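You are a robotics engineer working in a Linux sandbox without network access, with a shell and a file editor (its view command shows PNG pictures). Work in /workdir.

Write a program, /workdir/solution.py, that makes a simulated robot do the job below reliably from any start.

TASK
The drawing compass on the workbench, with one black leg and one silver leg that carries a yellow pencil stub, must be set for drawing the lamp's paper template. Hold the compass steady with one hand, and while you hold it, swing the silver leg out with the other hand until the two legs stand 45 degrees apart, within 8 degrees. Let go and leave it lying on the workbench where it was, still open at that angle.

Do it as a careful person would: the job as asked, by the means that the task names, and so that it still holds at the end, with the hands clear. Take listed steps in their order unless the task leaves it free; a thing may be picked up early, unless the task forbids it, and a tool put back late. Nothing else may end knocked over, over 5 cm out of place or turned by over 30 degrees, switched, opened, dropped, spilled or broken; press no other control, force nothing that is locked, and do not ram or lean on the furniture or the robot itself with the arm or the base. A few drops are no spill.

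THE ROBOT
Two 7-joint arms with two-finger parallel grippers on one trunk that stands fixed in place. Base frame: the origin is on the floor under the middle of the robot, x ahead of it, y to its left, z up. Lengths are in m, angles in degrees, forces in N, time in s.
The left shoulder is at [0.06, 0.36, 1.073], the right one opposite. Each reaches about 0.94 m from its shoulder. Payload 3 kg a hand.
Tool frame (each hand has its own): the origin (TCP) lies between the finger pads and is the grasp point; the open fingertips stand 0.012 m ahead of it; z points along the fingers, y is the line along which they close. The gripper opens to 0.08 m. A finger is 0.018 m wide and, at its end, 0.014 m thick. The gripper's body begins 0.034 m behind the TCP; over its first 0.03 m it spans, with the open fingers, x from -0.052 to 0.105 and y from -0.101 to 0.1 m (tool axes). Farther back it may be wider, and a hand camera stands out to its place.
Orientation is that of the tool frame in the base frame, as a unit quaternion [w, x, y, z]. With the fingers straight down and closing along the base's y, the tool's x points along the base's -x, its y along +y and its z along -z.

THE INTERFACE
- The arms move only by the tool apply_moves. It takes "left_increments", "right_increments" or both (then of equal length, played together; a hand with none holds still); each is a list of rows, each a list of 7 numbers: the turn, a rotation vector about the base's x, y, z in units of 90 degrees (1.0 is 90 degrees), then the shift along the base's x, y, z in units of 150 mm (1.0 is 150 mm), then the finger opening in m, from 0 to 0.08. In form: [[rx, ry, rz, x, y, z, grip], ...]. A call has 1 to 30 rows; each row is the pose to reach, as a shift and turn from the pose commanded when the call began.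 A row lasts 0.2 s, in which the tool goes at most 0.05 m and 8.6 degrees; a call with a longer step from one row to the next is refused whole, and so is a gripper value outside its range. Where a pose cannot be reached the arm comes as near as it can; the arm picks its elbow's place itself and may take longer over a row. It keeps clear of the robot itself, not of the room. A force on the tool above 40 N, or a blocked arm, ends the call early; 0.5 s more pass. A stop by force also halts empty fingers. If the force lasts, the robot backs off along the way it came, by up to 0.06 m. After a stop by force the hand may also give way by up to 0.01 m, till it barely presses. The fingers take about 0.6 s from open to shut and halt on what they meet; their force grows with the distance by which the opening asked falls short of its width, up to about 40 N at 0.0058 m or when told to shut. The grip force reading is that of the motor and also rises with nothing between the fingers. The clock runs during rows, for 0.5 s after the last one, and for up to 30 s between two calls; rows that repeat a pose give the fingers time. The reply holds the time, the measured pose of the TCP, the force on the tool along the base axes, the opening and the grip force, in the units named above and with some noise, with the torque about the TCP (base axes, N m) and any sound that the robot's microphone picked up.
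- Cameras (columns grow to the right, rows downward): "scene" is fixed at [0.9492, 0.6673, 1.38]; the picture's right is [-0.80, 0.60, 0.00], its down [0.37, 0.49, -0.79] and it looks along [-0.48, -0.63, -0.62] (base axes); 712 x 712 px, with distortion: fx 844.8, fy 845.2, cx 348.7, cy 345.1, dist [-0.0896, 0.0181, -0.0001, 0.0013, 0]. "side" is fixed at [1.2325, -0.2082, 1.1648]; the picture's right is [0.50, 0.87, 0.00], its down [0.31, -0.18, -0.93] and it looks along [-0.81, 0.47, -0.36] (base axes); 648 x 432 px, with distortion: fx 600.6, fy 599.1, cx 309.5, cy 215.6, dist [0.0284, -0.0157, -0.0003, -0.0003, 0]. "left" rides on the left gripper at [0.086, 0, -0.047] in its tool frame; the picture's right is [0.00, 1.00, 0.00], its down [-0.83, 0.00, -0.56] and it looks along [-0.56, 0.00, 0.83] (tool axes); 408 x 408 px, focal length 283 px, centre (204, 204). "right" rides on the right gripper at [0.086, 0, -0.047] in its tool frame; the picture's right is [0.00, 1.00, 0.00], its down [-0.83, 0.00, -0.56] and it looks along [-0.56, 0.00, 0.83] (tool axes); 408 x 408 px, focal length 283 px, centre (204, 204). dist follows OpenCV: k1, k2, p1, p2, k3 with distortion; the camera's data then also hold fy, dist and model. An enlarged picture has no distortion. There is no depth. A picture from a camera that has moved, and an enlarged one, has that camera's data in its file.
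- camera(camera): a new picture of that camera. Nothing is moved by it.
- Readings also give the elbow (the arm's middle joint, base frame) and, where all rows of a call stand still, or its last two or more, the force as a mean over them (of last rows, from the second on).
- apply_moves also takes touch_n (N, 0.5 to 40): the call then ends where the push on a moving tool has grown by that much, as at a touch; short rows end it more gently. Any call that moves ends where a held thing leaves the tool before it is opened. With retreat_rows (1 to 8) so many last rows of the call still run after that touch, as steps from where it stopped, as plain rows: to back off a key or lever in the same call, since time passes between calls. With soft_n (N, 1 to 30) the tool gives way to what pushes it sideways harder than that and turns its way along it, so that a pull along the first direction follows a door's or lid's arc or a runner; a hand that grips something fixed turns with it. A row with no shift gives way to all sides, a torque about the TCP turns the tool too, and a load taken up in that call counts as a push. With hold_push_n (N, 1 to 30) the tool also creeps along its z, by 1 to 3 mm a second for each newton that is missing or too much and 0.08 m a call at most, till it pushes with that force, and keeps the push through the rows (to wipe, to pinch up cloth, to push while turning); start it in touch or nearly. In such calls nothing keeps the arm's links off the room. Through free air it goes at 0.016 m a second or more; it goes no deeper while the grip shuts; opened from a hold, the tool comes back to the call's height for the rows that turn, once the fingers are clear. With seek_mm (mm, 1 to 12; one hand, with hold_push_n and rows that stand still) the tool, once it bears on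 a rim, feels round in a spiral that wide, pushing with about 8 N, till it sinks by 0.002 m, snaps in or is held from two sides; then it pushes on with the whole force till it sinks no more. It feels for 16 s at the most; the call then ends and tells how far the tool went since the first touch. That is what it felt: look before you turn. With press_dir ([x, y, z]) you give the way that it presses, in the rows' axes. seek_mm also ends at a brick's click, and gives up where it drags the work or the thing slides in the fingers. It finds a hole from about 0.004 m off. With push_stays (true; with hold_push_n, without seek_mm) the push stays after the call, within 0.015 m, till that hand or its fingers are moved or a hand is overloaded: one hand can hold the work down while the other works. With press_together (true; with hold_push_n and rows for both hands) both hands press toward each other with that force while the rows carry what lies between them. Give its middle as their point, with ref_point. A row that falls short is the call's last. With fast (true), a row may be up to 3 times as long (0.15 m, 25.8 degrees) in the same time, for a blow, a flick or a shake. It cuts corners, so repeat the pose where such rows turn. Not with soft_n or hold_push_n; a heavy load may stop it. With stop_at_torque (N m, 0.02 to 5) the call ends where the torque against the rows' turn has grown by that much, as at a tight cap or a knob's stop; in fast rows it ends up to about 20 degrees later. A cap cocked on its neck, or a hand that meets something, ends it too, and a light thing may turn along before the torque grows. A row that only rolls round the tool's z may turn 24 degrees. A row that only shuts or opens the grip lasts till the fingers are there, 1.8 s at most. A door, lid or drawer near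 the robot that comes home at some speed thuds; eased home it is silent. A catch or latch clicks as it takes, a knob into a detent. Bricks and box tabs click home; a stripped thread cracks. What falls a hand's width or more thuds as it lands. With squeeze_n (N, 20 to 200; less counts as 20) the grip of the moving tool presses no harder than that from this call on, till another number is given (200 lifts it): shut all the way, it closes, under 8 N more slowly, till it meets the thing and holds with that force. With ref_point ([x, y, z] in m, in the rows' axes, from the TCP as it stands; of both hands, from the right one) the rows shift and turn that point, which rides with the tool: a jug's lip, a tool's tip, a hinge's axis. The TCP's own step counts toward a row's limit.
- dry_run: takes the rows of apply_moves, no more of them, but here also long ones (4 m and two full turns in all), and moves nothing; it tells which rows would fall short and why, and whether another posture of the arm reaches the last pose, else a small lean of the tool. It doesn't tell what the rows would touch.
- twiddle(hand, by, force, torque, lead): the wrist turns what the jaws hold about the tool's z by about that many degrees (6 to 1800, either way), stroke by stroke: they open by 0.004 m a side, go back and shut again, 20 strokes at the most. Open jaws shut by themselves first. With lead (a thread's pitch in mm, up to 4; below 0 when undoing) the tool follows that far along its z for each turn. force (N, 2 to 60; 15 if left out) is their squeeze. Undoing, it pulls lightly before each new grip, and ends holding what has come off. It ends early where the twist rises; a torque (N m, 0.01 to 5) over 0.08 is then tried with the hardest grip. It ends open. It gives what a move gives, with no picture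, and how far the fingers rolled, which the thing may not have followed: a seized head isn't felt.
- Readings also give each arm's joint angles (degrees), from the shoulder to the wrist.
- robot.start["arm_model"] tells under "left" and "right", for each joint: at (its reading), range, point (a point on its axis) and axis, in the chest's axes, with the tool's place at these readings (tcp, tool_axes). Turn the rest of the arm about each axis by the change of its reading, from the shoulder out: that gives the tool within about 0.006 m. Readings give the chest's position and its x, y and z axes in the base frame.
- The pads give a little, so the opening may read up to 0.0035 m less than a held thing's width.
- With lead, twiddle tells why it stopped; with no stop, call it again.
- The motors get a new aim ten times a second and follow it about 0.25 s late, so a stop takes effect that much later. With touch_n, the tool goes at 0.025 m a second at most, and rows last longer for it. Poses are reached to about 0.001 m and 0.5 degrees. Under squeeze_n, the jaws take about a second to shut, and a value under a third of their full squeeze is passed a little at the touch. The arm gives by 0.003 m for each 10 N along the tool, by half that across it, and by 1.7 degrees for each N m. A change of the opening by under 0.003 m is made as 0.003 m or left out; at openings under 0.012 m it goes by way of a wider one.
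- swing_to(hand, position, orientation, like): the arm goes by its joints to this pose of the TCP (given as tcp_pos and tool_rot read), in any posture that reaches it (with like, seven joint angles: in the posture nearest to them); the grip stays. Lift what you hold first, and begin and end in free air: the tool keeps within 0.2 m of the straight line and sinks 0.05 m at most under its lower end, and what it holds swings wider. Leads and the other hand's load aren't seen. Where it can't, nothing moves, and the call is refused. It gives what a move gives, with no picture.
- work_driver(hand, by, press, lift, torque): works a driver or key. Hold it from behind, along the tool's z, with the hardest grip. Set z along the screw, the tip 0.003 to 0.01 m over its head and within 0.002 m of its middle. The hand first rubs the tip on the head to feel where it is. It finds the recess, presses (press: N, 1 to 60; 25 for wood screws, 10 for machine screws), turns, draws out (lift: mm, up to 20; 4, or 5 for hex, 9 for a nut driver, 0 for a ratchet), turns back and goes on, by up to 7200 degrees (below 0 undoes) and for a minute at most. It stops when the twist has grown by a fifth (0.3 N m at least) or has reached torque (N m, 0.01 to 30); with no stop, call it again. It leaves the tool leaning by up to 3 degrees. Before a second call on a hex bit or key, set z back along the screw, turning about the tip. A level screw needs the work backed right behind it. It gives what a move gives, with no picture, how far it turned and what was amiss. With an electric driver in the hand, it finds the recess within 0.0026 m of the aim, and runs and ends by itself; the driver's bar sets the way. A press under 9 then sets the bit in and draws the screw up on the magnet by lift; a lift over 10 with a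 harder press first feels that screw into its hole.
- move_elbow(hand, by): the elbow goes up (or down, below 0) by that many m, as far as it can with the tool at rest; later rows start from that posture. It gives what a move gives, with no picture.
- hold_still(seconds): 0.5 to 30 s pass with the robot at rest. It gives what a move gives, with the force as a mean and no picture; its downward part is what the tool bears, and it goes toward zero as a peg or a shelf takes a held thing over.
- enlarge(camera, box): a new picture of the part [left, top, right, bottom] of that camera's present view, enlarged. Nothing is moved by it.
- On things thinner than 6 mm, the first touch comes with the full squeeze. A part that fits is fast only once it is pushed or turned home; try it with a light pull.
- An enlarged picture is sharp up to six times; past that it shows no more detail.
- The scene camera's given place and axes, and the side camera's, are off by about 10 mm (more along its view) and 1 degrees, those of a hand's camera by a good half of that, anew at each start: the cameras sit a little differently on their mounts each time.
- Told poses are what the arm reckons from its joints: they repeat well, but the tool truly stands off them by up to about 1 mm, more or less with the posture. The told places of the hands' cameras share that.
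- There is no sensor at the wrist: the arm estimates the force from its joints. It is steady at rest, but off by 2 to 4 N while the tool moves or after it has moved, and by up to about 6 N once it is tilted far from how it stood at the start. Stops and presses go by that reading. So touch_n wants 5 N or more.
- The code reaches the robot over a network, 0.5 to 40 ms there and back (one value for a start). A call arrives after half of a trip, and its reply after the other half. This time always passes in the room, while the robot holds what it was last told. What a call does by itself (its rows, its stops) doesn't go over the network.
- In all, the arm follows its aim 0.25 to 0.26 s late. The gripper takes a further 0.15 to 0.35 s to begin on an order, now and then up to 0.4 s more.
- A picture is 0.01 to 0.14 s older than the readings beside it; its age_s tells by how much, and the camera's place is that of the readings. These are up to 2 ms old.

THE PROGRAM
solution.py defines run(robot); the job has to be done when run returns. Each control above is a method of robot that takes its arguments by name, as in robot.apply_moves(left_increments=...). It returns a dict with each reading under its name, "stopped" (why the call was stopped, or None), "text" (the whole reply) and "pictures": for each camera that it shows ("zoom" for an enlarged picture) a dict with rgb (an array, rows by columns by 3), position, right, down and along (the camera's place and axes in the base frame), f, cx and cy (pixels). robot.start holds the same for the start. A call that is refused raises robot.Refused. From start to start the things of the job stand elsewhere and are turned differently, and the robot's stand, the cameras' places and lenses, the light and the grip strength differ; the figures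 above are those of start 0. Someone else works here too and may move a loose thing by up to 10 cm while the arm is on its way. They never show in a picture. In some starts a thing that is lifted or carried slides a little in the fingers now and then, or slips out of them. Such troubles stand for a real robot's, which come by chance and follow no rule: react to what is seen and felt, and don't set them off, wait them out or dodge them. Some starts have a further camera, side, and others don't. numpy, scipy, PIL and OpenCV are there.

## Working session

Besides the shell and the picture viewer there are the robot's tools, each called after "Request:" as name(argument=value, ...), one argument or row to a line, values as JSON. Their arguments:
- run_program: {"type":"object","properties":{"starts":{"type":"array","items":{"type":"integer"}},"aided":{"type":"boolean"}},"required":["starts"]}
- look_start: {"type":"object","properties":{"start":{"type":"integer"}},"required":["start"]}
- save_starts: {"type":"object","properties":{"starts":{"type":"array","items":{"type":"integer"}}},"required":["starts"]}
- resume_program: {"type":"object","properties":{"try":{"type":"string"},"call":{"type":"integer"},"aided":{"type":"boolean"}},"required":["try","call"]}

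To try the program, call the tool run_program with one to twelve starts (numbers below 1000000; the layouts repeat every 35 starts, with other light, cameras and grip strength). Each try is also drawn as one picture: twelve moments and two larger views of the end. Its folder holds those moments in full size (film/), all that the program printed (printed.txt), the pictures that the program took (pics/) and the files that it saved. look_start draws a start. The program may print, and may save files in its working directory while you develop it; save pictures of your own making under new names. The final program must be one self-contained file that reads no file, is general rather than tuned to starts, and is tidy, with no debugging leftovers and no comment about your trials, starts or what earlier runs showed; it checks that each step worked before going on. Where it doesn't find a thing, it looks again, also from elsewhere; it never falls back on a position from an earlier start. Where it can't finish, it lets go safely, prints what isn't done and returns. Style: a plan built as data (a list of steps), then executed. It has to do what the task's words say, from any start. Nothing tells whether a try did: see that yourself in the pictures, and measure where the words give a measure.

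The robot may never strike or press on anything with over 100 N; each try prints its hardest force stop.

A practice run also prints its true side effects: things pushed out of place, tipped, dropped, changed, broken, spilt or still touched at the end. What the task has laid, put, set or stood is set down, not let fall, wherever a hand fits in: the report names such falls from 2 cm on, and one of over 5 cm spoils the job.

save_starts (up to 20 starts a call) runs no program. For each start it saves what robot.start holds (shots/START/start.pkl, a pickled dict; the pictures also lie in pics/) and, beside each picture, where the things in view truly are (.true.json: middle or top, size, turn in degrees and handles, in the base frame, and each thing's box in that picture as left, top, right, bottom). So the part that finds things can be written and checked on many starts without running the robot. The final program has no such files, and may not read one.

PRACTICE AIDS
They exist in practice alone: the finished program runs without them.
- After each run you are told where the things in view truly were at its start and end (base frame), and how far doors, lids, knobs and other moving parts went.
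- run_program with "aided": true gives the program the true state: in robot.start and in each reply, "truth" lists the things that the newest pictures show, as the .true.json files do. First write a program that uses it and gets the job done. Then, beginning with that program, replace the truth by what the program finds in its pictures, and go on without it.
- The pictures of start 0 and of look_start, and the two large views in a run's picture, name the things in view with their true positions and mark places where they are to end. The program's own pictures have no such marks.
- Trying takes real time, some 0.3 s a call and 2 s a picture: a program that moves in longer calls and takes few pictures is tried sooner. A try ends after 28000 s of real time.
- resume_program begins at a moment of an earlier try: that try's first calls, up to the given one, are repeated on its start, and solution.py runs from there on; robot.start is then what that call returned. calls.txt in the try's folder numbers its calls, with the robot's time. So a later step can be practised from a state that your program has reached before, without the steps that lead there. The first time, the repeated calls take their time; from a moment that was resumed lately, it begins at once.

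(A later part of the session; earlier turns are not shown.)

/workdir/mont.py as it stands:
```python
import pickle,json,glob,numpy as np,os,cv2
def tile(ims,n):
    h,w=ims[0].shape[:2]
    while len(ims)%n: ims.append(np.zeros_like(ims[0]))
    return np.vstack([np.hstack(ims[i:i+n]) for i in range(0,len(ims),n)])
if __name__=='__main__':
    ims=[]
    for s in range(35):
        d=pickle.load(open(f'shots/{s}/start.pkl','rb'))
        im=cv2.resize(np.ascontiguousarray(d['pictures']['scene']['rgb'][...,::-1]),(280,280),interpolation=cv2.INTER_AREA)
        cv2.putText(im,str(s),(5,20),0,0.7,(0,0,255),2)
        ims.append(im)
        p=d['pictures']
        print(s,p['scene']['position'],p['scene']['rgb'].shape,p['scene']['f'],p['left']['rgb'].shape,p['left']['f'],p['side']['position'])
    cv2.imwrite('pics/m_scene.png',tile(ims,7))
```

```bash
cd /workdir && cat body.py; echo ------; cat t1.py; echo ------; cat t2.py; echo -----; cat t3.py; echo ----; cat summ.py; python3 summ.py; cat tl.py; cat rect.py
```

```text
def run(robot):
    m=H(robot)
    T={t['name']:t for t in robot.start['truth']}
    c=np.array(T['drawing compass']['centre']); c[2]=0.78
    out={'truth':T,'start':{k:v for k,v in robot.start.items() if k not in('pictures',)}}
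    out['scene']=m.zoom('scene',c,0.13)['pictures']['zoom']
    home=dict(m.pose)
    for h,sy in (('left',0.36),('right',-0.36)):
        o='right' if h=='left' else 'left'
        az=np.arctan2(c[1]-sy,c[0]-0.06); e=np.array([np.cos(az),np.sin(az),0])
        back=max(0.0,np.linalg.norm(c[:2]-[0.06,sy])-0.79)
        p=c-back*e+[0,0,0.13]
        r=m.go(extra=2,**{h:(p,tool(np.degrees(az)),0.06),o:(np.array([0.5,-sy*1.1,1.0]),tool(0),0.06)})
        out[h+'_read']={k:v for k,v in r.items() if k!='pictures'}
        pic=out[h]=robot.camera(camera=h)['pictures'][h]
        d=c-pic['position']; u=204+283*d@pic['right']/(d@pic['along']); v=204+283*d@pic['down']/(d@pic['along'])
        k=283*0.11/(d@pic['along'])
        out[h+'_zoom']=robot.enlarge(camera=h,box=[int(max(0,u-k)),int(max(0,v-k)),int(min(408,u+k)),int(min(408,v+k))])['pictures']['zoom']
    r=m.go(extra=3,right=(m.pose['right'][0],m.pose['right'][1],0.03))
    out['fread']={k:v for k,v in r.items() if k!='pictures'}
    out['fzoom']=robot.enlarge(camera='right',box=[124,248,284,408])['pictures']['zoom']
    pickle.dump(out,open('out.pkl','wb'))
------
import pickle,json,time
from vis import *
def truth(T):
    l=T['compass leg']; return Compass(l['pivot'][0],l['pivot'][1],0.78,T['drawing compass']['yaw'],l['now'])
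def err(c,t): return np.round([(c.x-t.x)*1e3,(c.y-t.y)*1e3,(c.z-t.z)*1e3,(c.yaw-t.yaw+180)%360-180,c.angle-t.angle],1)
S=[1,2,3,5,6,8,9,10,14,16,20,25]
if __name__=='__main__':
    from mont import tile
    ims=[]
    for s in S:
        d=pickle.load(open(f'runs/006_start{s}/out.pkl','rb')); t=truth(d['truth'])
        for k in ('scene','left_zoom','right_zoom'):
            v=View(d[k]); t0=time.time(); sc,c=search(v,d['truth']['drawing compass']['centre'][:2]+[0.78],0.15); t1=time.time()
            c2,q=fit(v,c)
            print(s,k,round(sc,2),err(c,t),err(c2,t),np.round(q,2),round(t1-t0,2),round(time.time()-t1,2))
            if s in (1,6) : ims.append(cv2.resize(draw(d[k],v,c2),(660,660),interpolation=cv2.INTER_AREA))
    cv2.imwrite('pics/z.png',tile(ims,3))
------
import pickle,json,time,vis
from vis import *
from t1 import truth,err,S
from mont import tile
ims=[];RES=[];E=[]
for s in S:
    d=pickle.load(open(f'runs/006_start{s}/out.pkl','rb')); t=truth(d['truth']); st=pickle.load(open(f'shots/{s}/start.pkl','rb'))
    for h in ('left','right'):
        M=Mount(); M.add(View(st['pictures'][h]),np.array(st[h+'_tcp_pos']),q2m(st[h+'_tool_rot']),0.08); m0=M.m
        r=d[h+'_read']; p=np.array(r[h+'_tcp_pos']); R=q2m(r[h+'_tool_rot'])
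        t0=time.time(); v=View(d[h]); M.add(v,p,R,r[h+'_gripper_width']); t1=time.time()-t0
        m1=M.m
        RES+=list(M.res.reshape(4,-1))
        x=''
        if h=='right':
            M2=Mount();r=d['fread']; M2.add(View(d['fzoom']),np.array(r[h+'_tcp_pos']),q2m(r[h+'_tool_rot']),r[h+'_gripper_width']); x=M2.m.round(1),round(M2.q,2)
        im=cv2.resize(np.ascontiguousarray(d[h]['rgb'][...,::-1]),None,fx=2,fy=2)
        P,N=pad_points(d[h+'_read'][h+'_gripper_width'])
        for u in remount(v,p,R,m1).project(P@R.T+p): cv2.circle(im,tuple(int(round(x)) for x in (u+.5)*2-.5),2,(0,0,255),-1)
        ims.append(im[520:])
        v=remount(View(d[h+'_zoom']),p,R,m1); sc,c=search(v,d['truth']['drawing compass']['centre'][:2]+[0.78],0.12); c,qq=fit_best(v,c)
        e=err(c,t); E.append([*(R.T@e[:3]),*e[3:]])
        print(s,h,m0.round(1),m1.round(1),round(M.q,2),'|',*x,'| err',np.round(E[-1],1),np.round(qq,2),round(t1,2))
print(np.nanmedian(RES,0).round(2)); print(np.median(E,0),np.std(E,0))
cv2.imwrite('pics/z.png',tile(ims[:8],2))
-----
import pickle,json,time,vis
from vis import *
from t1 import truth,err,S
from mont import tile
D=[]
for s in S:
    d=pickle.load(open(f'runs/006_start{s}/out.pkl','rb')); t=truth(d['truth']); st=pickle.load(open(f'shots/{s}/start.pkl','rb'))
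    for h in ('left','right'):
        rd=lambda r:(np.array(r[h+'_tcp_pos']),q2m(r[h+'_tool_rot']),r[h+'_gripper_width'])
        sh=[(View(st['pictures'][h]),*rd(st)),(View(d[h]),*rd(d[h+'_read']))]
        if h=='right': sh.append((View(d['fzoom']),*rd(d['fread'])))
        D.append(dict(s=s,h=h,sh=sh,z=View(d[h+'_zoom']),pic=d[h+'_zoom'],t=t,c=None))
ims=[]
for it in range(4):
    RES=[[],[],[]];E=[];Q=[]
    for e in D:
        M=Mount()
        for x in e['sh']: M.add(*x)
        for k,r in enumerate(M.res.reshape(len(e['sh']),2,-1)): RES[k]+=list(r)
        _,p,R,_=e['sh'][1]; v=remount(e['z'],p,R,M.m)
        if e['c'] is None: e['c']=search(v,[e['t'].x,e['t'].y,0.78],0.16)[1]
        c,qq=fit_best(v,e['c']); er=err(c,e['t']); E.append([*(R.T@er[:3]),*er[3:]]); Q.append(M.q)
        if it==0 and (e['s'],e['h']) in ((5,'left'),(9,'left'),(14,'right'),(25,'left')): ims.append(draw(e['pic'],v,c))
    res=np.nanmedian(sum(RES,[]),0); inner=vis.PAD[:,3]!=0
    by=[np.nanmedian(np.array(r)[:,inner]) for r in RES]
    print(np.round(by,2),np.median(E,0).round(2),np.std(E,0).round(2),np.mean(Q),np.min(Q))
    vis.PAD[inner,1]-=res[inner]
    vis.PAD[inner,1]-=(by[2]-by[0])*1.2
    vis.PAD[:5,2]+=np.median(res[:5])/0.56*.5; vis.PAD[5:8,2]-=np.median(res[5:8])/0.56*.5
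    vis.PAD[:,[0,2]]-=np.median(E,0)[[0,2]]
    print(vis.PAD[:,:3].round(2).tolist())
cv2.imwrite('pics/z.png',tile(ims,2))
----
import pickle,json,glob,numpy as np,os
for s in sorted(int(x) for x in os.listdir('shots')):
    d=pickle.load(open(f'shots/{s}/start.pkl','rb'))
    th={}
    seen=[]
    for f in glob.glob(f'shots/{s}/pics/*.true.json'):
        for t in json.load(open(f))['things']:
            th[t['name']]=t
            if t['name']=='drawing compass': seen.append(f.split('_')[-1].split('.')[0])
    c=th.get('drawing compass');l=th.get('compass leg')
    print(s,list(d['pictures']),seen,list(th))
    print('   ',c['centre'],c['size'],c['yaw'],c['foot_top_z'],'|',l['centre'],l['pivot'],l['axis'],l['now'],l['shut_open'], d['left_tcp_pos'],d['right_tcp_pos'],d['chest position'])
0 ['scene', 'right', 'left', 'side'] ['side', 'scene', 'right', 'left'] ['drawing compass', 'compass leg']
    [0.766, 0.197, 0.786] [0.167, 0.022, 0.012] -155.0 [0.78, 0.792] | [0.743, 0.213, 0.786] [0.813, 0.219, 0.786] [0.0, 0.0, -1.0] 12.0 [0.0, 75.0] [0.4755, 0.3665, 1.0438] [0.5791, -0.0207, 1.0162] [0.0001, -0.0001, 1.073]
1 ['scene', 'right', 'left', 'side'] ['side', 'scene', 'right', 'left'] ['drawing compass', 'compass leg', 'pipe lamp body', 'teaspoon']
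    [0.833, 0.11, 0.786] [0.167, 0.022, 0.012] -62.0 [0.78, 0.792] | [0.819, 0.086, 0.786] [0.809, 0.156, 0.786] [0.0, 0.0, -1.0] 12.0 [0.0, 75.0] [0.5731, 0.2624, 0.9827] [0.5686, -0.1187, 1.0098] [0.0, -0.0002, 1.073]
2 ['scene', 'right', 'left', 'side'] ['side', 'scene', 'right', 'left'] ['drawing compass', 'compass leg', 'pipe lamp body', 'small powder cup']
    [0.696, -0.003, 0.786] [0.167, 0.022, 0.012] -73.0 [0.78, 0.792] | [0.677, -0.025, 0.786] [0.681, 0.046, 0.786] [0.0, 0.0, -1.0] 12.0 [0.0, 75.0] [0.638, 0.2366, 1.0074] [0.5391, -0.2219, 1.0489] [-0.0, -0.0002, 1.0732]
3 ['scene', 'right', 'left', 'side'] ['side', 'scene', 'right', 'left'] ['drawing compass', 'compass leg']
    [0.855, -0.02, 0.786] [0.167, 0.022, 0.012] -103.0 [0.778, 0.794] | [0.828, -0.029, 0.784] [0.866, 0.03, 0.787] [0.07, 0.0, -1.0] 12.0 [0.0, 75.0] [0.5071, 0.2451, 1.0654] [0.545, -0.2346, 0.9689] [0.0, -0.0001, 1.0732]
4 ['scene', 'right', 'left', 'side'] ['side', 'scene', 'right', 'left'] ['drawing compass', 'compass leg']
    [0.858, 0.051, 0.786] [0.167, 0.022, 0.012] -84.0 [0.78, 0.792] | [0.836, 0.033, 0.786] [0.853, 0.102, 0.786] [0.0, 0.0, -1.0] 12.0 [0.0, 75.0] [0.5823, 0.3483, 1.0466] [0.4895, -0.1773, 0.9963] [-0.0, 0.0, 1.073]
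5 ['scene', 'right', 'left', 'side'] ['side', 'scene', 'right', 'left'] ['drawing compass', 'compass leg']
    [0.678, 0.147, 0.786] [0.167, 0.022, 0.012] -52.0 [0.78, 0.792] | [0.668, 0.121, 0.786] [0.646, 0.188, 0.786] [0.0, 0.0, -1.0] 12.0 [0.0, 75.0] [0.5261, 0.3751, 0.9753] [0.4065, -0.0587, 1.0564] [-0.0001, -0.0, 1.0731]
6 ['scene', 'right', 'left', 'side'] ['side', 'scene', 'right', 'left'] ['drawing compass', 'compass leg', 'teaspoon']
    [0.784, 0.172, 0.786] [0.167, 0.022, 0.012] 157.0 [0.78, 0.792] | [0.78, 0.2, 0.786] [0.831, 0.152, 0.786] [0.0, 0.0, -1.0] 12.0 [0.0, 75.0] [0.5191, 0.3368, 1.0298] [0.6114, -0.1567, 1.0676] [-0.0001, 0.0, 1.0731]
7 ['scene', 'right', 'left', 'side'] ['side', 'scene', 'right', 'left'] ['drawing compass', 'compass leg']
    [0.702, 0.253, 0.786] [0.167, 0.022, 0.012] -173.0 [0.78, 0.792] | [0.684, 0.275, 0.786] [0.753, 0.259, 0.786] [0.0, 0.0, -1.0] 12.0 [0.0, 75.0] [0.4482, 0.4094, 0.9868] [0.634, -0.0019, 1.0743] [0.0, 0.0, 1.073]
8 ['scene', 'right', 'left', 'side'] ['side', 'scene', 'right', 'left'] ['drawing compass', 'compass leg', 'pencil']
    [0.82, -0.017, 0.786] [0.167, 0.022, 0.012] 99.0 [0.78, 0.792] | [0.842, 0.001, 0.786] [0.828, -0.068, 0.786] [0.0, 0.0, -1.0] 12.0 [0.0, 75.0] [0.5025, 0.2295, 1.0063] [0.6113, -0.3196, 1.0522] [-0.0001, 0.0, 1.073]
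9 ['scene', 'right', 'left', 'side'] ['side', 'scene', 'right', 'left'] ['drawing compass', 'compass leg']
    [0.872, 0.078, 0.786] [0.167, 0.022, 0.012] -39.0 [0.78, 0.792] | [0.869, 0.049, 0.786] [0.832, 0.11, 0.786] [0.0, 0.0, -1.0] 12.0 [0.0, 75.0] [0.5225, 0.3158, 1.0549] [0.5456, -0.1652, 1.041] [-0.0001, -0.0001, 1.0731]
10 ['scene', 'right', 'left', 'side'] ['side', 'scene', 'right', 'left'] ['drawing compass', 'compass leg', 'teaspoon']
    [0.701, 0.287, 0.786] [0.167, 0.022, 0.012] 7.0 [0.78, 0.792] | [0.719, 0.265, 0.786] [0.65, 0.281, 0.786] [0.0, 0.0, -1.0] 12.0 [0.0, 75.0] [0.4859, 0.4994, 0.9799] [0.5989, 0.0062, 0.9744] [0.0, 0.0, 1.0728]
11 ['scene', 'right', 'left', 'side'] ['side', 'scene', 'right', 'left'] ['drawing compass', 'compass leg']
    [0.773, 0.11, 0.786] [0.167, 0.022, 0.012] -171.0 [0.78, 0.792] | [0.755, 0.131, 0.786] [0.824, 0.118, 0.786] [0.0, 0.0, -1.0] 12.0 [0.0, 75.0] [0.5561, 0.4087, 0.9705] [0.5291, -0.1585, 1.0382] [0.0, -0.0002, 1.0731]
12 ['scene', 'right', 'left', 'side'] ['side', 'scene', 'right', 'left'] ['drawing compass', 'compass leg']
    [0.723, -0.108, 0.786] [0.167, 0.022, 0.012] 7.0 [0.78, 0.792] | [0.741, -0.13, 0.786] [0.672, -0.114, 0.786] [0.0, 0.0, -1.0] 12.0 [0.0, 75.0] [0.6273, 0.1636, 1.0181] [0.4431, -0.3584, 1.0708] [0.0, 0.0001, 1.073]
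13 ['scene', 'right', 'left', 'side'] ['side', 'scene', 'right', 'left'] ['drawing compass', 'compass leg']
    [0.772, -0.044, 0.786] [0.167, 0.022, 0.012] -132.0 [0.78, 0.792] | [0.744, -0.039, 0.786] [0.807, -0.006, 0.786] [0.0, 0.0, -1.0] 12.0 [0.0, 75.0] [0.4904, 0.1767, 1.0409] [0.5584, -0.236, 1.0009] [-0.0002, -0.0001, 1.0731]
14 ['scene', 'right', 'left', 'side'] ['side', 'scene', 'right', 'left'] ['drawing compass', 'compass leg']
    [0.668, 0.113, 0.786] [0.167, 0.022, 0.012] -172.0 [0.78, 0.792] | [0.65, 0.135, 0.786] [0.719, 0.12, 0.786] [0.0, 0.0, -1.0] 12.0 [0.0, 75.0] [0.5277, 0.3137, 1.0518] [0.48, -0.0692, 1.0327] [-0.0, 0.0, 1.0731]
15 ['scene', 'right', 'left', 'side'] ['side', 'scene', 'right', 'left'] ['drawing compass', 'compass leg', 'small powder cup', 'pipe lamp body']
    [0.706, -0.105, 0.786] [0.167, 0.022, 0.012] 142.0 [0.78, 0.792] | [0.709, -0.077, 0.786] [0.746, -0.137, 0.786] [0.0, 0.0, -1.0] 12.0 [0.0, 75.0] [0.6647, 0.1895, 1.0066] [0.4776, -0.2962, 1.0232] [-0.0001, 0.0001, 1.073]
16 ['scene', 'right', 'left', 'side'] ['side', 'scene', 'right', 'left'] ['drawing compass', 'compass leg', 'pencil']
    [0.871, -0.038, 0.786] [0.167, 0.022, 0.012] -12.0 [0.78, 0.792] | [0.881, -0.065, 0.786] [0.821, -0.027, 0.786] [0.0, 0.0, -1.0] 12.0 [0.0, 75.0] [0.6325, 0.1921, 1.0536] [0.5542, -0.2492, 0.9794] [0.0001, 0.0, 1.073]
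17 ['scene', 'right', 'left', 'side'] ['side', 'scene', 'right', 'left'] ['drawing compass', 'compass leg']
    [0.692, -0.067, 0.786] [0.167, 0.022, 0.012] -179.0 [0.78, 0.792] | [0.677, -0.043, 0.786] [0.744, -0.066, 0.786] [0.0, 0.0, -1.0] 12.0 [0.0, 75.0] [0.5499, 0.1623, 0.9984] [0.5395, -0.2233, 0.9985] [0.0001, 0.0001, 1.0728]
18 ['scene', 'right', 'left', 'side'] ['side', 'scene', 'right', 'left'] ['drawing compass', 'compass leg']
    [0.763, -0.097, 0.786] [0.167, 0.022, 0.012] 52.0 [0.78, 0.792] | [0.791, -0.101, 0.786] [0.731, -0.138, 0.786] [0.0, 0.0, -1.0] 12.0 [0.0, 75.0] [0.5633, 0.1974, 1.0151] [0.4712, -0.3494, 0.9879] [0.0, -0.0003, 1.0731]
19 ['scene', 'right', 'left', 'side'] ['side', 'scene', 'right', 'left'] ['drawing compass', 'compass leg']
    [0.755, 0.136, 0.786] [0.167, 0.022, 0.012] -49.0 [0.78, 0.792] | [0.746, 0.109, 0.786] [0.721, 0.175, 0.786] [0.0, 0.0, -1.0] 12.0 [0.0, 75.0] [0.5331, 0.3675, 1.0703] [0.4801, -0.0683, 1.0178] [0.0001, 0.0002, 1.073]
20 ['scene', 'right', 'left', 'side'] ['side', 'scene', 'right', 'left'] ['drawing compass', 'compass leg', 'pipe lamp body']
    [0.806, -0.132, 0.786] [0.167, 0.022, 0.012] -166.0 [0.78, 0.792] | [0.786, -0.112, 0.786] [0.856, -0.119, 0.786] [0.0, 0.0, -1.0] 12.0 [0.0, 75.0] [0.643, 0.1994, 1.0679] [0.5464, -0.3397, 1.066] [0.0, 0.0, 1.0731]
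21 ['scene', 'right', 'left', 'side'] ['side', 'scene', 'right', 'left'] ['drawing compass', 'compass leg']
    [0.706, 0.167, 0.786] [0.167, 0.022, 0.012] -141.0 [0.78, 0.792] | [0.679, 0.177, 0.786] [0.746, 0.2, 0.786] [0.0, 0.0, -1.0] 12.0 [0.0, 75.0] [0.443, 0.366, 1.0604] [0.4825, -0.0508, 0.996] [0.0001, -0.0001, 1.0731]
22 ['scene', 'right', 'left', 'side'] ['side', 'scene', 'right', 'left'] ['drawing compass', 'compass leg']
    [0.709, -0.177, 0.786] [0.167, 0.022, 0.012] -47.0 [0.78, 0.792] | [0.702, -0.204, 0.786] [0.674, -0.139, 0.786] [0.0, 0.0, -1.0] 12.0 [0.0, 75.0] [0.6465, 0.1053, 1.0729] [0.4263, -0.3626, 1.041] [-0.0, 0.0001, 1.0729]
23 ['scene', 'right', 'left', 'side'] ['side', 'scene', 'right', 'left'] ['drawing compass', 'compass leg', 'pipe lamp body', 'small powder cup', 'marked pipe']
    [0.756, -0.08, 0.786] [0.167, 0.022, 0.012] 100.0 [0.78, 0.792] | [0.777, -0.062, 0.786] [0.765, -0.131, 0.786] [0.0, 0.0, -1.0] 12.0 [0.0, 75.0] [0.6482, 0.2588, 0.9768] [0.4981, -0.2288, 1.0771] [0.0001, 0.0001, 1.073]
24 ['scene', 'right', 'left', 'side'] ['side', 'scene', 'right', 'left'] ['drawing compass', 'compass leg']
    [0.853, 0.01, 0.786] [0.167, 0.022, 0.012] -55.0 [0.78, 0.792] | [0.841, -0.016, 0.786] [0.823, 0.052, 0.786] [0.0, 0.0, -1.0] 12.0 [0.0, 75.0] [0.4584, 0.2417, 1.0625] [0.5477, -0.1805, 1.0552] [-0.0001, -0.0, 1.0727]
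25 ['scene', 'right', 'left', 'side'] ['side', 'scene', 'right', 'left'] ['drawing compass', 'compass leg', 'teaspoon']
    [0.819, -0.004, 0.786] [0.167, 0.022, 0.012] 145.0 [0.78, 0.792] | [0.82, 0.025, 0.786] [0.861, -0.033, 0.786] [0.0, 0.0, -1.0] 12.0 [0.0, 75.0] [0.5832, 0.3104, 0.9868] [0.6185, -0.1869, 1.0194] [0.0, -0.0001, 1.0731]
26 ['scene', 'right', 'left', 'side'] ['side', 'scene', 'right', 'left'] ['drawing compass', 'compass leg', 'marked pipe', 'teaspoon', 'pipe lamp body', 'pipe cradle']
    [0.672, 0.113, 0.786] [0.167, 0.022, 0.012] 50.0 [0.78, 0.792] | [0.7, 0.109, 0.786] [0.639, 0.073, 0.786] [0.0, 0.0, -1.0] 12.0 [0.0, 75.0] [0.5673, 0.3578, 0.9889] [0.5706, -0.1948, 0.9765] [0.0, -0.0001, 1.0729]
27 ['scene', 'right', 'left', 'side'] ['side', 'scene', 'right', 'left'] ['drawing compass', 'compass leg', 'paper sheet']
    [0.708, -0.095, 0.786] [0.167, 0.022, 0.012] -169.0 [0.78, 0.792] | [0.689, -0.074, 0.786] [0.759, -0.085, 0.786] [0.0, 0.0, -1.0] 12.0 [0.0, 75.0] [0.5048, 0.1555, 1.0047] [0.5807, -0.32, 0.9962] [0.0, -0.0, 1.0729]
28 ['scene', 'right', 'left', 'side'] ['side', 'scene', 'right', 'left'] ['drawing compass', 'compass leg']
    [0.761, 0.091, 0.786] [0.167, 0.022, 0.012] 17.0 [0.78, 0.792] | [0.783, 0.072, 0.786] [0.712, 0.076, 0.786] [0.0, 0.0, -1.0] 12.0 [0.0, 75.0] [0.6256, 0.2949, 1.0412] [0.5484, -0.1235, 1.0667] [0.0001, -0.0001, 1.073]
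29 ['scene', 'right', 'left', 'side'] ['side', 'scene', 'right', 'left'] ['drawing compass', 'compass leg', 'pipe lamp body']
    [0.777, -0.017, 0.786] [0.167, 0.022, 0.012] -97.0 [0.78, 0.792] | [0.751, -0.029, 0.786] [0.783, 0.034, 0.786] [0.0, 0.0, -1.0] 12.0 [0.0, 75.0] [0.5904, 0.3068, 1.0089] [0.5283, -0.2933, 1.0165] [-0.0001, 0.0, 1.0731]
30 ['scene', 'right', 'left', 'side'] ['side', 'scene', 'right', 'left'] ['drawing compass', 'compass leg']
    [0.707, 0.182, 0.786] [0.167, 0.022, 0.012] 77.0 [0.78, 0.792] | [0.734, 0.191, 0.786] [0.695, 0.132, 0.786] [0.0, 0.0, -1.0] 12.0 [0.0, 75.0] [0.4715, 0.3665, 1.0221] [0.4838, -0.0357, 1.0276] [0.0001, 0.0, 1.0729]
31 ['scene', 'right', 'left', 'side'] ['side', 'scene', 'right', 'left'] ['drawing compass', 'compass leg']
    [0.793, -0.079, 0.786] [0.167, 0.022, 0.012] 75.0 [0.78, 0.792] | [0.821, -0.071, 0.786] [0.78, -0.129, 0.786] [0.0, 0.0, -1.0] 12.0 [0.0, 75.0] [0.5697, 0.1116, 1.0086] [0.4974, -0.2259, 1.0726] [0.0001, -0.0001, 1.073]
32 ['scene', 'right', 'left', 'side'] ['side', 'scene', 'right', 'left'] ['drawing compass', 'compass leg']
    [0.778, -0.148, 0.786] [0.167, 0.022, 0.012] -100.0 [0.78, 0.792] | [0.751, -0.158, 0.786] [0.787, -0.097, 0.786] [0.0, 0.0, -1.0] 12.0 [0.0, 75.0] [0.5741, 0.1423, 1.0638] [0.4633, -0.2747, 1.0609] [0.0001, 0.0001, 1.0729]
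33 ['scene', 'right', 'left', 'side'] ['side', 'scene', 'right', 'left'] ['drawing compass', 'compass leg']
    [0.79, 0.087, 0.786] [0.167, 0.022, 0.012] -46.0 [0.78, 0.792] | [0.783, 0.059, 0.786] [0.754, 0.124, 0.786] [0.0, 0.0, -1.0] 12.0 [0.0, 75.0] [0.5253, 0.3232, 1.057] [0.4877, -0.1924, 1.0736] [0.0001, 0.0, 1.0732]
34 ['scene', 'right', 'left', 'side'] ['side', 'scene', 'right', 'left'] ['drawing compass', 'compass leg']
    [0.727, 0.151, 0.786] [0.167, 0.022, 0.012] -176.0 [0.78, 0.792] | [0.71, 0.174, 0.786] [0.778, 0.155, 0.786] [0.0, 0.0, -1.0] 12.0 [0.0, 75.0] [0.5817, 0.3799, 1.0765] [0.4799, -0.0726, 0.9885] [-0.0002, -0.0001, 1.0732]
import cv2,glob,sys,numpy as np
from mont import tile
def sheet(fs,out,n=3,W=620,H=480):
    ims=[]
    for f in fs:
        im=cv2.imread(f); c=np.zeros((H,W,3),np.uint8); s=min(W/im.shape[1],H/im.shape[0]); im=cv2.resize(im,None,fx=s,fy=s,interpolation=cv2.INTER_AREA if s<1 else cv2.INTER_CUBIC)[:H,:W]; c[:im.shape[0],:im.shape[1]]=im
        cv2.putText(c,'/'.join(f.split('/')[-3:]).replace('pics/',''),(4,14),0,0.45,(0,0,255),1); ims.append(c)
    cv2.imwrite(out,tile(ims,n))
if __name__=='__main__':
    sheet(sys.argv[4:],'pics/z.png',int(sys.argv[1]),int(sys.argv[2]),int(sys.argv[3]))
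import json,numpy as np,cv2,sys
def load(p):
    c=json.load(open(p+'.json')); c={k:(np.array(v) if isinstance(v,list) else v) for k,v in c.items()}
    c['rgb']=cv2.imread(p+'.png')[...,::-1].copy(); return c
def proj(c,P):
    d=P-c['position']; z=d@c['along']; x=d@c['right']/z; y=d@c['down']/z
    if 'dist' in c:
        k1,k2,p1,p2,k3=c['dist']; r=x*x+y*y; g=1+k1*r+k2*r*r+k3*r**3
        x,y=x*g+2*p1*x*y+p2*(r+2*x*x), y*g+p1*(r+2*y*y)+2*p2*x*y
    return np.stack([c['cx']+c['f']*x,c['cy']+c.get('fy',c['f'])*y],-1)
def back(c,u,v,z):
    d=c['along']+(u-c['cx'])/c['f']*c['right']+(v-c['cy'])/c['f']*c['down']
    return c['position']+d*(z-c['position'][2])/d[2]
def rect(c,o,yaw,z,s=7,xr=(-45,145),yr=(-60,30)):
    a=np.radians(yaw); ex=np.array([np.cos(a),np.sin(a),0]); ey=np.array([-np.sin(a),np.cos(a),0])
    X,Y=np.meshgrid(np.arange(xr[0]*s,xr[1]*s)/s,np.arange(yr[1]*s,yr[0]*s,-1)/s)
    P=np.array([o[0],o[1],z])+X[...,None]*ex/1000+Y[...,None]*ey/1000
    uv=proj(c,P).astype(np.float32)
    im=cv2.remap(c['rgb'],uv[...,0],uv[...,1],cv2.INTER_CUBIC)[...,::-1].copy()
    for x in range(-40,xr[1],10):
        for y in range(-60,yr[1],10):
            cv2.circle(im,(int((x-xr[0])*s),int((yr[1]-y)*s)),1 if (x%50 or y%50) else 3,(0,0,255),-1)
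    return im
if __name__=='__main__':
    c=load('runs/003_start0/pics/001_zoom')
    o=back(c,305,472,0.793); print(o)
    a=rect(c,o,-155,0.790)
    c=load('runs/003_start0/pics/002_zoom')
    o=back(c,439,246,0.793); print(o)
    b=rect(c,o,-155,0.790)
    cv2.imwrite('pics/r.png',np.vstack([a,b]))
```

```bash
cd /workdir && ls runs runs/005_start29 runs/005_start29/pics runs/006_start3 runs/006_start3/pics; cat runs/005_start29/printed.txt | head -80; cat runs/005_start29/calls.txt | head -50; cat shots/3/pics/000_scene.true.json | head -80
```

```text
runs:
003_start0
004_start0
005_start29
006_start1
006_start10
006_start14
006_start16
006_start2
006_start20
006_start25
006_start3
006_start5
006_start6
006_start8
006_start9

runs/005_start29:
calls.txt
film
film.png
pics
printed.txt
solution.py

runs/005_start29/pics:
000_left.json
000_left.png
000_right.json
000_right.png
000_scene.json
000_scene.png
000_side.json
000_side.png
002_left.json
002_left.png
003_right.json
003_right.png
011_left.json
011_left.png
012_zoom.json
012_zoom.png
015_right.json
015_right.png
016_zoom.json
016_zoom.png
020_left.json
020_left.png
022_left.json
022_left.png
025_left.json
025_left.png
026_right.json
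026_right.png
027_zoom.json
027_zoom.png
028_zoom.json
028_zoom.png
034_left.json
034_left.png

runs/006_start3:
calls.txt
film
film.png
out.pkl
pics
printed.txt
solution.py

runs/006_start3/pics:
000_left.json
000_left.png
000_right.json
000_right.png
000_scene.json
000_scene.png
000_side.json
000_side.png
001_zoom.json
001_zoom.png
003_left.json
003_left.png
004_zoom.json
004_zoom.png
007_right.json
007_right.png
008_zoom.json
008_zoom.png
010_zoom.json
010_zoom.png
hover
    None
    l: p[0.7863, 0.0904, 0.8753] F[0.8, -1.41, -0.6] M[0.0, 0.15, -0.05] w0.024 g0.0
    r: p[0.7351, -0.1151, 0.8757] F[1.51, 0.81, 1.9] M[-0.16, 0.23, 0.05] w0.0242 g0.1
    truth [0.783, 0.034, 0.786] 12.0 -97.0 0 [0.78, 0.792]
near
    None
    l: p[0.786, 0.0599, 0.8076] F[0.33, -1.55, -1.04] M[0.09, 0.05, 0.0] w0.024 g0.1
    r: p[0.735, -0.1152, 0.8758] F[1.4, 0.33, 0.66] M[-0.15, 0.18, 0.09] w0.0242 g0.1
    truth [0.783, 0.034, 0.786] 12.0 -97.0 0 [0.78, 0.792]
!! left err 0.004206305566043298 stopped in row 10 (left hand): the force on the tool changed by as much as was asked; the commanded pose now lies on the row's line, as far along as the tool got
touch
    stopped in row 10 (left hand): the force on the tool changed by as much as was asked; the commanded pose now lies on the row's line, as far along as the tool got
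    l: p[0.7862, 0.06, 0.7939] F[-0.8, 0.3, 1.7] M[-0.1, 0.0, 0.06] w0.024 g0.4
    r: p[0.735, -0.1152, 0.8759] F[1.7, 0.5, 0.3] M[-0.18, 0.22, 0.1] w0.0242 g0.1
    truth [0.783, 0.034, 0.786] 12.0 -97.0 0 [0.78, 0.792]
clock: 7.9
left_tcp_pos: [0.7862, 0.06, 0.7939]
left_tool_rot: [0.104, 0.74, 0.654, -0.116]
left_force: [-0.8, 0.3, 1.7]
left_moment: [-0.1, 0.0, 0.06]
left_gripper_width: 0.024
left_grasp_force: 0.4
left_joint angles: [7.6, 65.7, 19.5, 60.5, -0.1, 52.3, -81.5]
left_elbow: [0.374, 0.2902, 1.1321]
right_tcp_pos: [0.735, -0.1152, 0.8759]
right_tool_rot: [0.123, -0.614, 0.774, 0.097]
right_force: [1.7, 0.5, 0.3]
right_moment: [-0.18, 0.22, 0.1]
right_gripper_width: 0.0242
right_grasp_force: 0.1
right_joint angles: [1.8, 40.6, 18.5, 94.5, 6.2, 37.7, -66.3]
right_elbow: [0.3239, -0.3251, 1.2619]
left joints allow a turn about the tool's z of: [140.0, -210.0]
chest position: [-0.0001, 0.0, 1.0731]
chest axes: [[1.0, 0.0, 0.0], [0.0, 1.0, 0.0], [0.0, 0.0, 1.0]]
stopped in row 10 (left hand): the force on the tool changed by as much as was asked; the commanded pose now lies on the row's line, as far along as the tool got
expect [0.78618848 0.0599681  0.79419383]
still
    None
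    l: p[0.7862, 0.0599, 0.7939] F[-0.53, 0.22, 1.54] M[-0.12, 0.0, 0.07] w0.024 g0.1
    r: p[0.735, -0.1152, 0.8759] F[1.66, 0.47, 0.35] M[-0.17, 0.21, 0.1] w0.0242 g0.0
    truth [0.783, 0.034, 0.786] 12.0 -97.0 0 [0.78, 0.792]
at
    None
    l: p[0.7861, 0.06, 0.7954] F[-0.37, -0.17, 1.12] M[-0.1, -0.06, 0.05] w0.024 g0.0
    r: p[0.735, -0.1152, 0.8759] F[1.67, 0.5, 0.37] M[-0.18, 0.21, 0.1] w0.0242 g0.1
    truth [0.783, 0.034, 0.786] 12.0 -97.0 0 [0.78, 0.792]
shut
    None
    l: p[0.7861, 0.0599, 0.7958] F[-0.41, -0.4, 1.03] M[-0.11, -0.09, -0.04] w0.0053 g33.7
    r: p[0.735, -0.1152, 0.8759] F[1.68, 0.5, 0.37] M[-0.17, 0.21, 0.1] w0.0242 g0.0
    truth [0.783, 0.034, 0.786] 12.0 -97.0 0 [0.78, 0.792]
near
    None
    l: p[0.7861, 0.06, 0.7958] F[0.24, -1.08, 0.45] M[-0.06, -0.04, -0.1] w0.0053 g34.4
    r: p[0.7351, -0.0653, 0.8078] F[1.88, -1.19, 0.39] M[-0.02, 0.17, 0.07] w0.0242 g0.0
    truth [0.783, 0.034, 0.786] 12.0 -97.0 0 [0.78, 0.792]
at
    None
    l: p[0.7861, 0.06, 0.7958] F[0.27, -0.99, 0.4] M[-0.07, -0.03, -0.11] w0.0053 g33.3
    r: p[0.7354, -0.0652, 0.7955] F[1.5, 0.02, 1.49] M[-0.01, 0.08, 0.08] w0.0242 g0.1
    truth [0.783, 0.034, 0.786] 12.0 -97.0 0 [0.78, 0.792]
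shut
    None
    l: p[0.786, 0.0606, 0.7959] F[-0.27, 0.42, 0.35] M[-0.08, -0.02, -0.12] w0.0053 g34.4
    r: p[0.7355, -0.0662, 0.7958] F[1.42, -0.98, 1.4] M[-0.09, 0.1, -0.08] w0.006 g23.3
    truth [0.783, 0.035, 0.786] 12.1 -97.0 0 [0.78, 0.792]
swing
    None
    l: p[0.7859, 0.0611, 0.7959] F[-0.67, 3.18, -0.91] M[-0.09, 0.06, -0.48] w0.0055 g34.2
    r: p[0.7176, -0.0557, 0.796] F[1.83, -4.37, 1.31] M[0.1, 0.04, -0.13] w0.006 g20.5
    truth [0.781, 0.035, 0.786] 19.6 -100.0 0 [0.78, 0.792]
swing
    None
    l: p[0.7866, 0.0617, 0.7957] F[0.22, 2.68, 1.06] M[0.1, 0.03, -0.44] w0.0055 g34.8
    r: p[0.7016, -0.0412, 0.7958] F[0.72, -4.32, 0.68] M[-0.04, 0.01, -0.11] w0.006 g20.4
    truth [0.782, 0.036, 0.786] 30.8 -100.0 0 [0.78, 0.792]
swing
    None
1 4.0 s apply_moves
2 4.0 s camera
3 4.0 s camera
4 5.4 s apply_moves
5 7.9 s apply_moves
6 8.9 s hold_still
7 10.1 s apply_moves
8 12.0 s apply_moves
9 12.1 s camera
10 12.1 s enlarge
11 13.6 s apply_moves
12 15.6 s apply_moves
13 15.6 s camera
14 15.7 s enlarge
15 18.4 s apply_moves
16 20.5 s apply_moves
17 20.6 s camera
18 22.7 s apply_moves
19 22.8 s camera
20 24.9 s apply_moves
21 24.9 s camera
22 25.0 s camera
23 25.0 s enlarge
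24 25.1 s enlarge
25 26.8 s apply_moves
26 27.9 s apply_moves
27 29.7 s apply_moves
28 30.6 s apply_moves
29 30.7 s camera
{"time_s": 0.0, "things": [{"name": "drawing compass", "centre": [0.855, -0.02, 0.786], "size": [0.167, 0.022, 0.012], "yaw": -103.0, "tilt": 4, "foot_top_z": [0.778, 0.794], "box": [175, 519, 342, 577]}, {"name": "compass leg", "centre": [0.828, -0.029, 0.784], "handles": [[0.828, -0.029, 0.784]], "moves": "turns", "axis": [0.07, 0.0, -1.0], "pivot": [0.866, 0.03, 0.787], "now": 12.0, "shut_open": [0.0, 75.0], "box": [201, 486, 303, 555]}]}
```

```bash
cd /workdir && python3 tl.py 4 480 480 shots/{1,3,6,16,20,23,26,10}/pics/000_scene.png
```

```text
(no output)
```

View /workdir/pics/z.png

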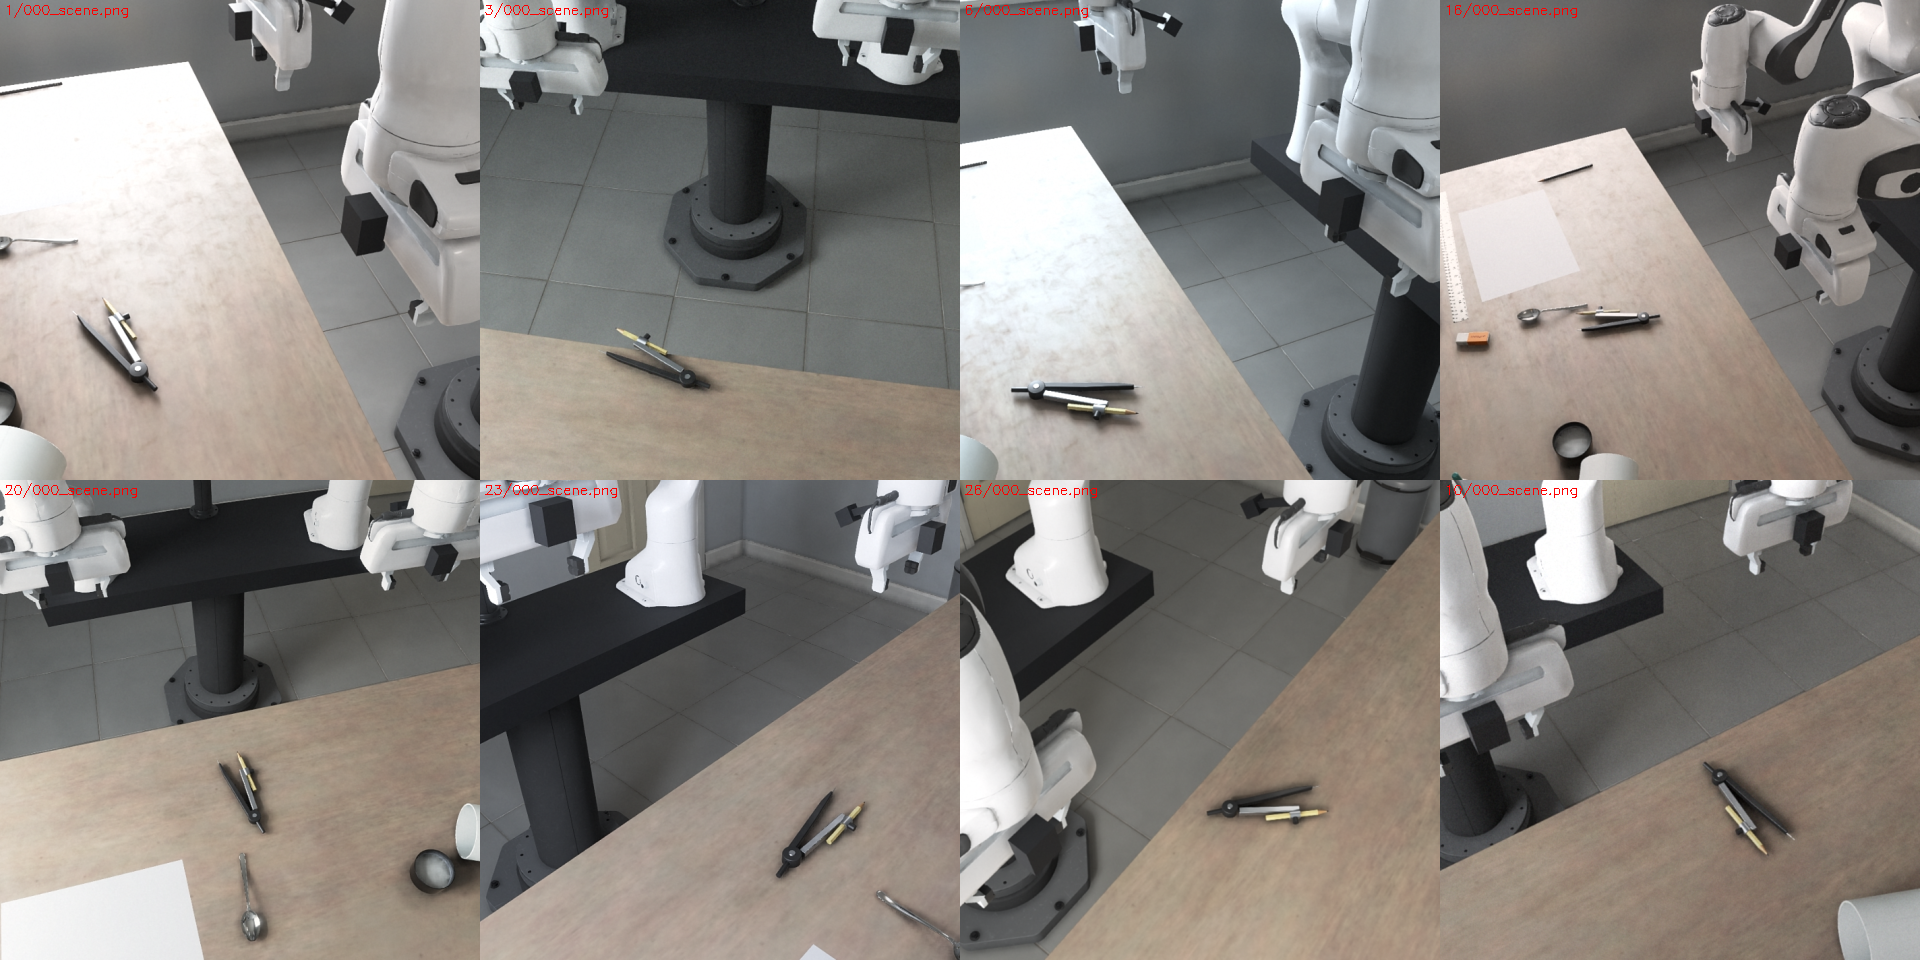

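```bash
cd /workdir && sed -n 80,130p runs/005_start29/printed.txt; cat runs/005_start29/solution.py | sed -n 40,120p
```

```text
    None
    l: p[0.7868, 0.0617, 0.7957] F[0.0, 3.16, -0.01] M[-0.03, -0.09, -0.32] w0.0055 g34.3
    r: p[0.6888, -0.0247, 0.7958] F[0.68, -4.9, 0.47] M[0.04, 0.22, -0.09] w0.006 g20.1
    truth [0.782, 0.036, 0.786] 41.7 -100.0 0 [0.78, 0.792]
open
    None
    l: p[0.7861, 0.0594, 0.796] F[-0.02, 0.34, -0.53] M[-0.19, 0.05, -0.12] w0.0053 g34.1
    r: p[0.6889, -0.023, 0.7959] F[0.78, -1.16, 0.28] M[0.04, 0.22, 0.07] w0.024 g0.2
    truth [0.783, 0.034, 0.786] 41.9 -97.0 0 [0.78, 0.792]
up
    None
    l: p[0.7862, 0.0596, 0.7959] F[-0.1, -1.0, -0.8] M[-0.09, 0.04, -0.08] w0.0053 g33.9
    r: p[0.6884, -0.0532, 0.8753] F[0.5, -0.1, -0.3] M[0.02, 0.18, -0.05] w0.024 g0.1
    truth [0.783, 0.034, 0.786] 41.9 -97.0 0 [0.78, 0.792]
open
    None
    l: p[0.7861, 0.0597, 0.796] F[-0.06, -0.98, -0.91] M[-0.13, 0.04, -0.1] w0.0242 g0.0
    r: p[0.6886, -0.0529, 0.8755] F[0.6, -0.42, -0.22] M[0.05, 0.2, -0.03] w0.024 g0.1
    truth [0.783, 0.034, 0.786] 41.9 -97.0 0 [0.78, 0.792]
up
    None
    l: p[0.786, 0.0607, 0.8757] F[-0.1, -0.6, -0.9] M[-0.1, -0.01, -0.05] w0.0242 g0.0
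    r: p[0.6888, -0.0529, 0.8754] F[1.2, 0.4, 0.2] M[0.04, 0.19, -0.03] w0.024 g0.0
    truth [0.783, 0.034, 0.786] 41.9 -97.0 0 [0.78, 0.792]
Traceback (most recent call last):
  File "solution.py", line 82, in run
    r=robot.camera(camera='left'); show(r,'end')
                                   ~~~~^^^^^^^^^
  File "solution.py", line 47, in show
    print(tag,r['stopped'],*[f"{h[0]}: p{r[h+'_tcp_pos']} F{r.get(h+'_mean force',r[h+'_force'])} M{r[h+'_moment']} w{r[h+'_gripper_width']} g{r[h+'_grasp_force']}" for h in ('left','right')],sep='\n    ')
                                         ~^^^^^^^^^^^^^^
KeyError: 'left_tcp_pos'
    def zoom(s,cam,P,half):
        p=s.r.start['pictures'][cam]
        d=np.array(P)-p['position']
        u=p['cx']+p['f']*d@p['right']/(d@p['along']); v=p['cy']+p['f']*d@p['down']/(d@p['along'])
        h=p['f']*half/(d@p['along']); Hh,W=p['rgb'].shape[:2]
        return s.r.enlarge(camera=cam,box=[int(max(0,u-h*W/Hh)),int(max(0,v-h)),int(min(W,u+h*W/Hh)),int(min(Hh,v+h))])
def show(r,tag):
    print(tag,r['stopped'],*[f"{h[0]}: p{r[h+'_tcp_pos']} F{r.get(h+'_mean force',r[h+'_force'])} M{r[h+'_moment']} w{r[h+'_gripper_width']} g{r[h+'_grasp_force']}" for h in ('left','right')],sep='\n    ')
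    T={t['name']:t for t in r.get('truth',[])}
    if 'compass leg' in T: print('    truth',T['compass leg']['pivot'],T['compass leg']['now'],T['drawing compass']['yaw'],T['drawing compass']['tilt'],T['drawing compass']['foot_top_z'])
def run(robot):
    m=H(robot)
    T={t['name']:t for t in robot.start['truth']}
    piv=np.array(T['compass leg']['pivot']); piv[2]=0.78; yaw=T['drawing compass']['yaw']
    Z=lambda a:Rot.from_euler('z',a,degrees=True)
    up=np.array([0,0,1.])
    def grasp(P,R,c):
        x,y,z=R.as_matrix().T
        return np.array([P[0],P[1],0.78+c+0.012*abs(z[2])+0.009*abs(x[2])])-0.007*np.array([z[0],z[1],0])
    Rh=tool(yaw,-18); ph=grasp(piv+Z(yaw).apply([-0.024,0,0]),Rh,0.0015)
    Rm=tool(yaw-6+180,-18); pm=grasp(piv+Z(yaw).apply([0.102,-0.035,0]),Rm,0.0015)
    r=m.go(left=(ph+0.08*up+[0,0.03,0],Rh,0.024),right=(pm+0.08*up+[0,-0.05,0],Rm,0.024),extra=2); show(r,'hover')
    robot.camera(camera='left');robot.camera(camera='right')
    r=m.go(left=(ph+0.012*up,Rh,0.024),extra=2); show(r,'near')
    r=m.go(left=(ph-0.006*up,Rh,0.024),step=0.002,kw=dict(touch_n=5)); show(r,'touch'); print(r['text']); print('expect',ph-0.0015*up)
    r=robot.hold_still(seconds=0.5); show(r,'still')
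    r=m.go(left=(ph,Rh,0.024),extra=2); show(r,'at')
    r=m.go(left=(ph,Rh,0.0),extra=4); show(r,'shut')
    robot.camera(camera='left');m.zoom('side',piv,0.06)
    r=m.go(right=(pm+0.012*up,Rm,0.024),extra=2); show(r,'near')
    r=m.go(right=(pm,Rm,0.024),step=0.003,extra=2,kw=dict(touch_n=5)); show(r,'at')
    robot.camera(camera='right');m.zoom('side',piv,0.15)
    r=m.go(right=(pm,Rm,0.0),extra=4,kw=dict(squeeze_n=20)); show(r,'shut')
    for k in range(3):
        P=[(piv+Z(-a).apply(pm-piv),Z(-a)*Rm,0.0) for a in np.linspace(11*k,11*k+11,7)[1:]]
        r=m.play({'right':P+[P[-1]]*2}); robot.camera(camera='left'); show(r,'swing')
    robot.camera(camera='right');m.zoom('side',piv,0.15);m.zoom('scene',piv,0.15)
    p,R=m.pose['right']
    r=m.go(right=(p,R,0.024),extra=3); show(r,'open')
    r=m.go(right=(p+0.08*up+[0,-0.03,0],R,0.024)); show(r,'up')
    r=m.go(left=(ph,Rh,0.024),extra=3); show(r,'open')
    r=m.go(left=(ph+0.08*up,Rh,0.024)); show(r,'up')
    r=robot.camera(camera='left'); show(r,'end')
    # fingertip shape by touch
    for pit,rol in ((0,0),(20,0),(35,0),(0,10),(0,-10),(30,8)):
        R=tool(-30,pit,rol); x,y,z=R.as_matrix().T
        low=0.012*abs(z[2])+0.009*abs(x[2])+(0.01+0.014)*abs(y[2])
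        p=np.array([0.75,0.2,0.78+low])
        m.go(left=(p+0.06*up,R,0.02));m.go(left=(p+0.006*up,R,0.02),extra=2)
        r0=m.last
        r=m.go(left=(p-0.008*up,R,0.02),step=0.001,kw=dict(touch_n=5))
        r=robot.hold_still(seconds=0.5)
        print('touch',pit,rol,'dz',r['left_tcp_pos'][2]-p[2],r0['left_force'],r['left_force'])
        m.go(left=(p+0.06*up,R,0.02))
```

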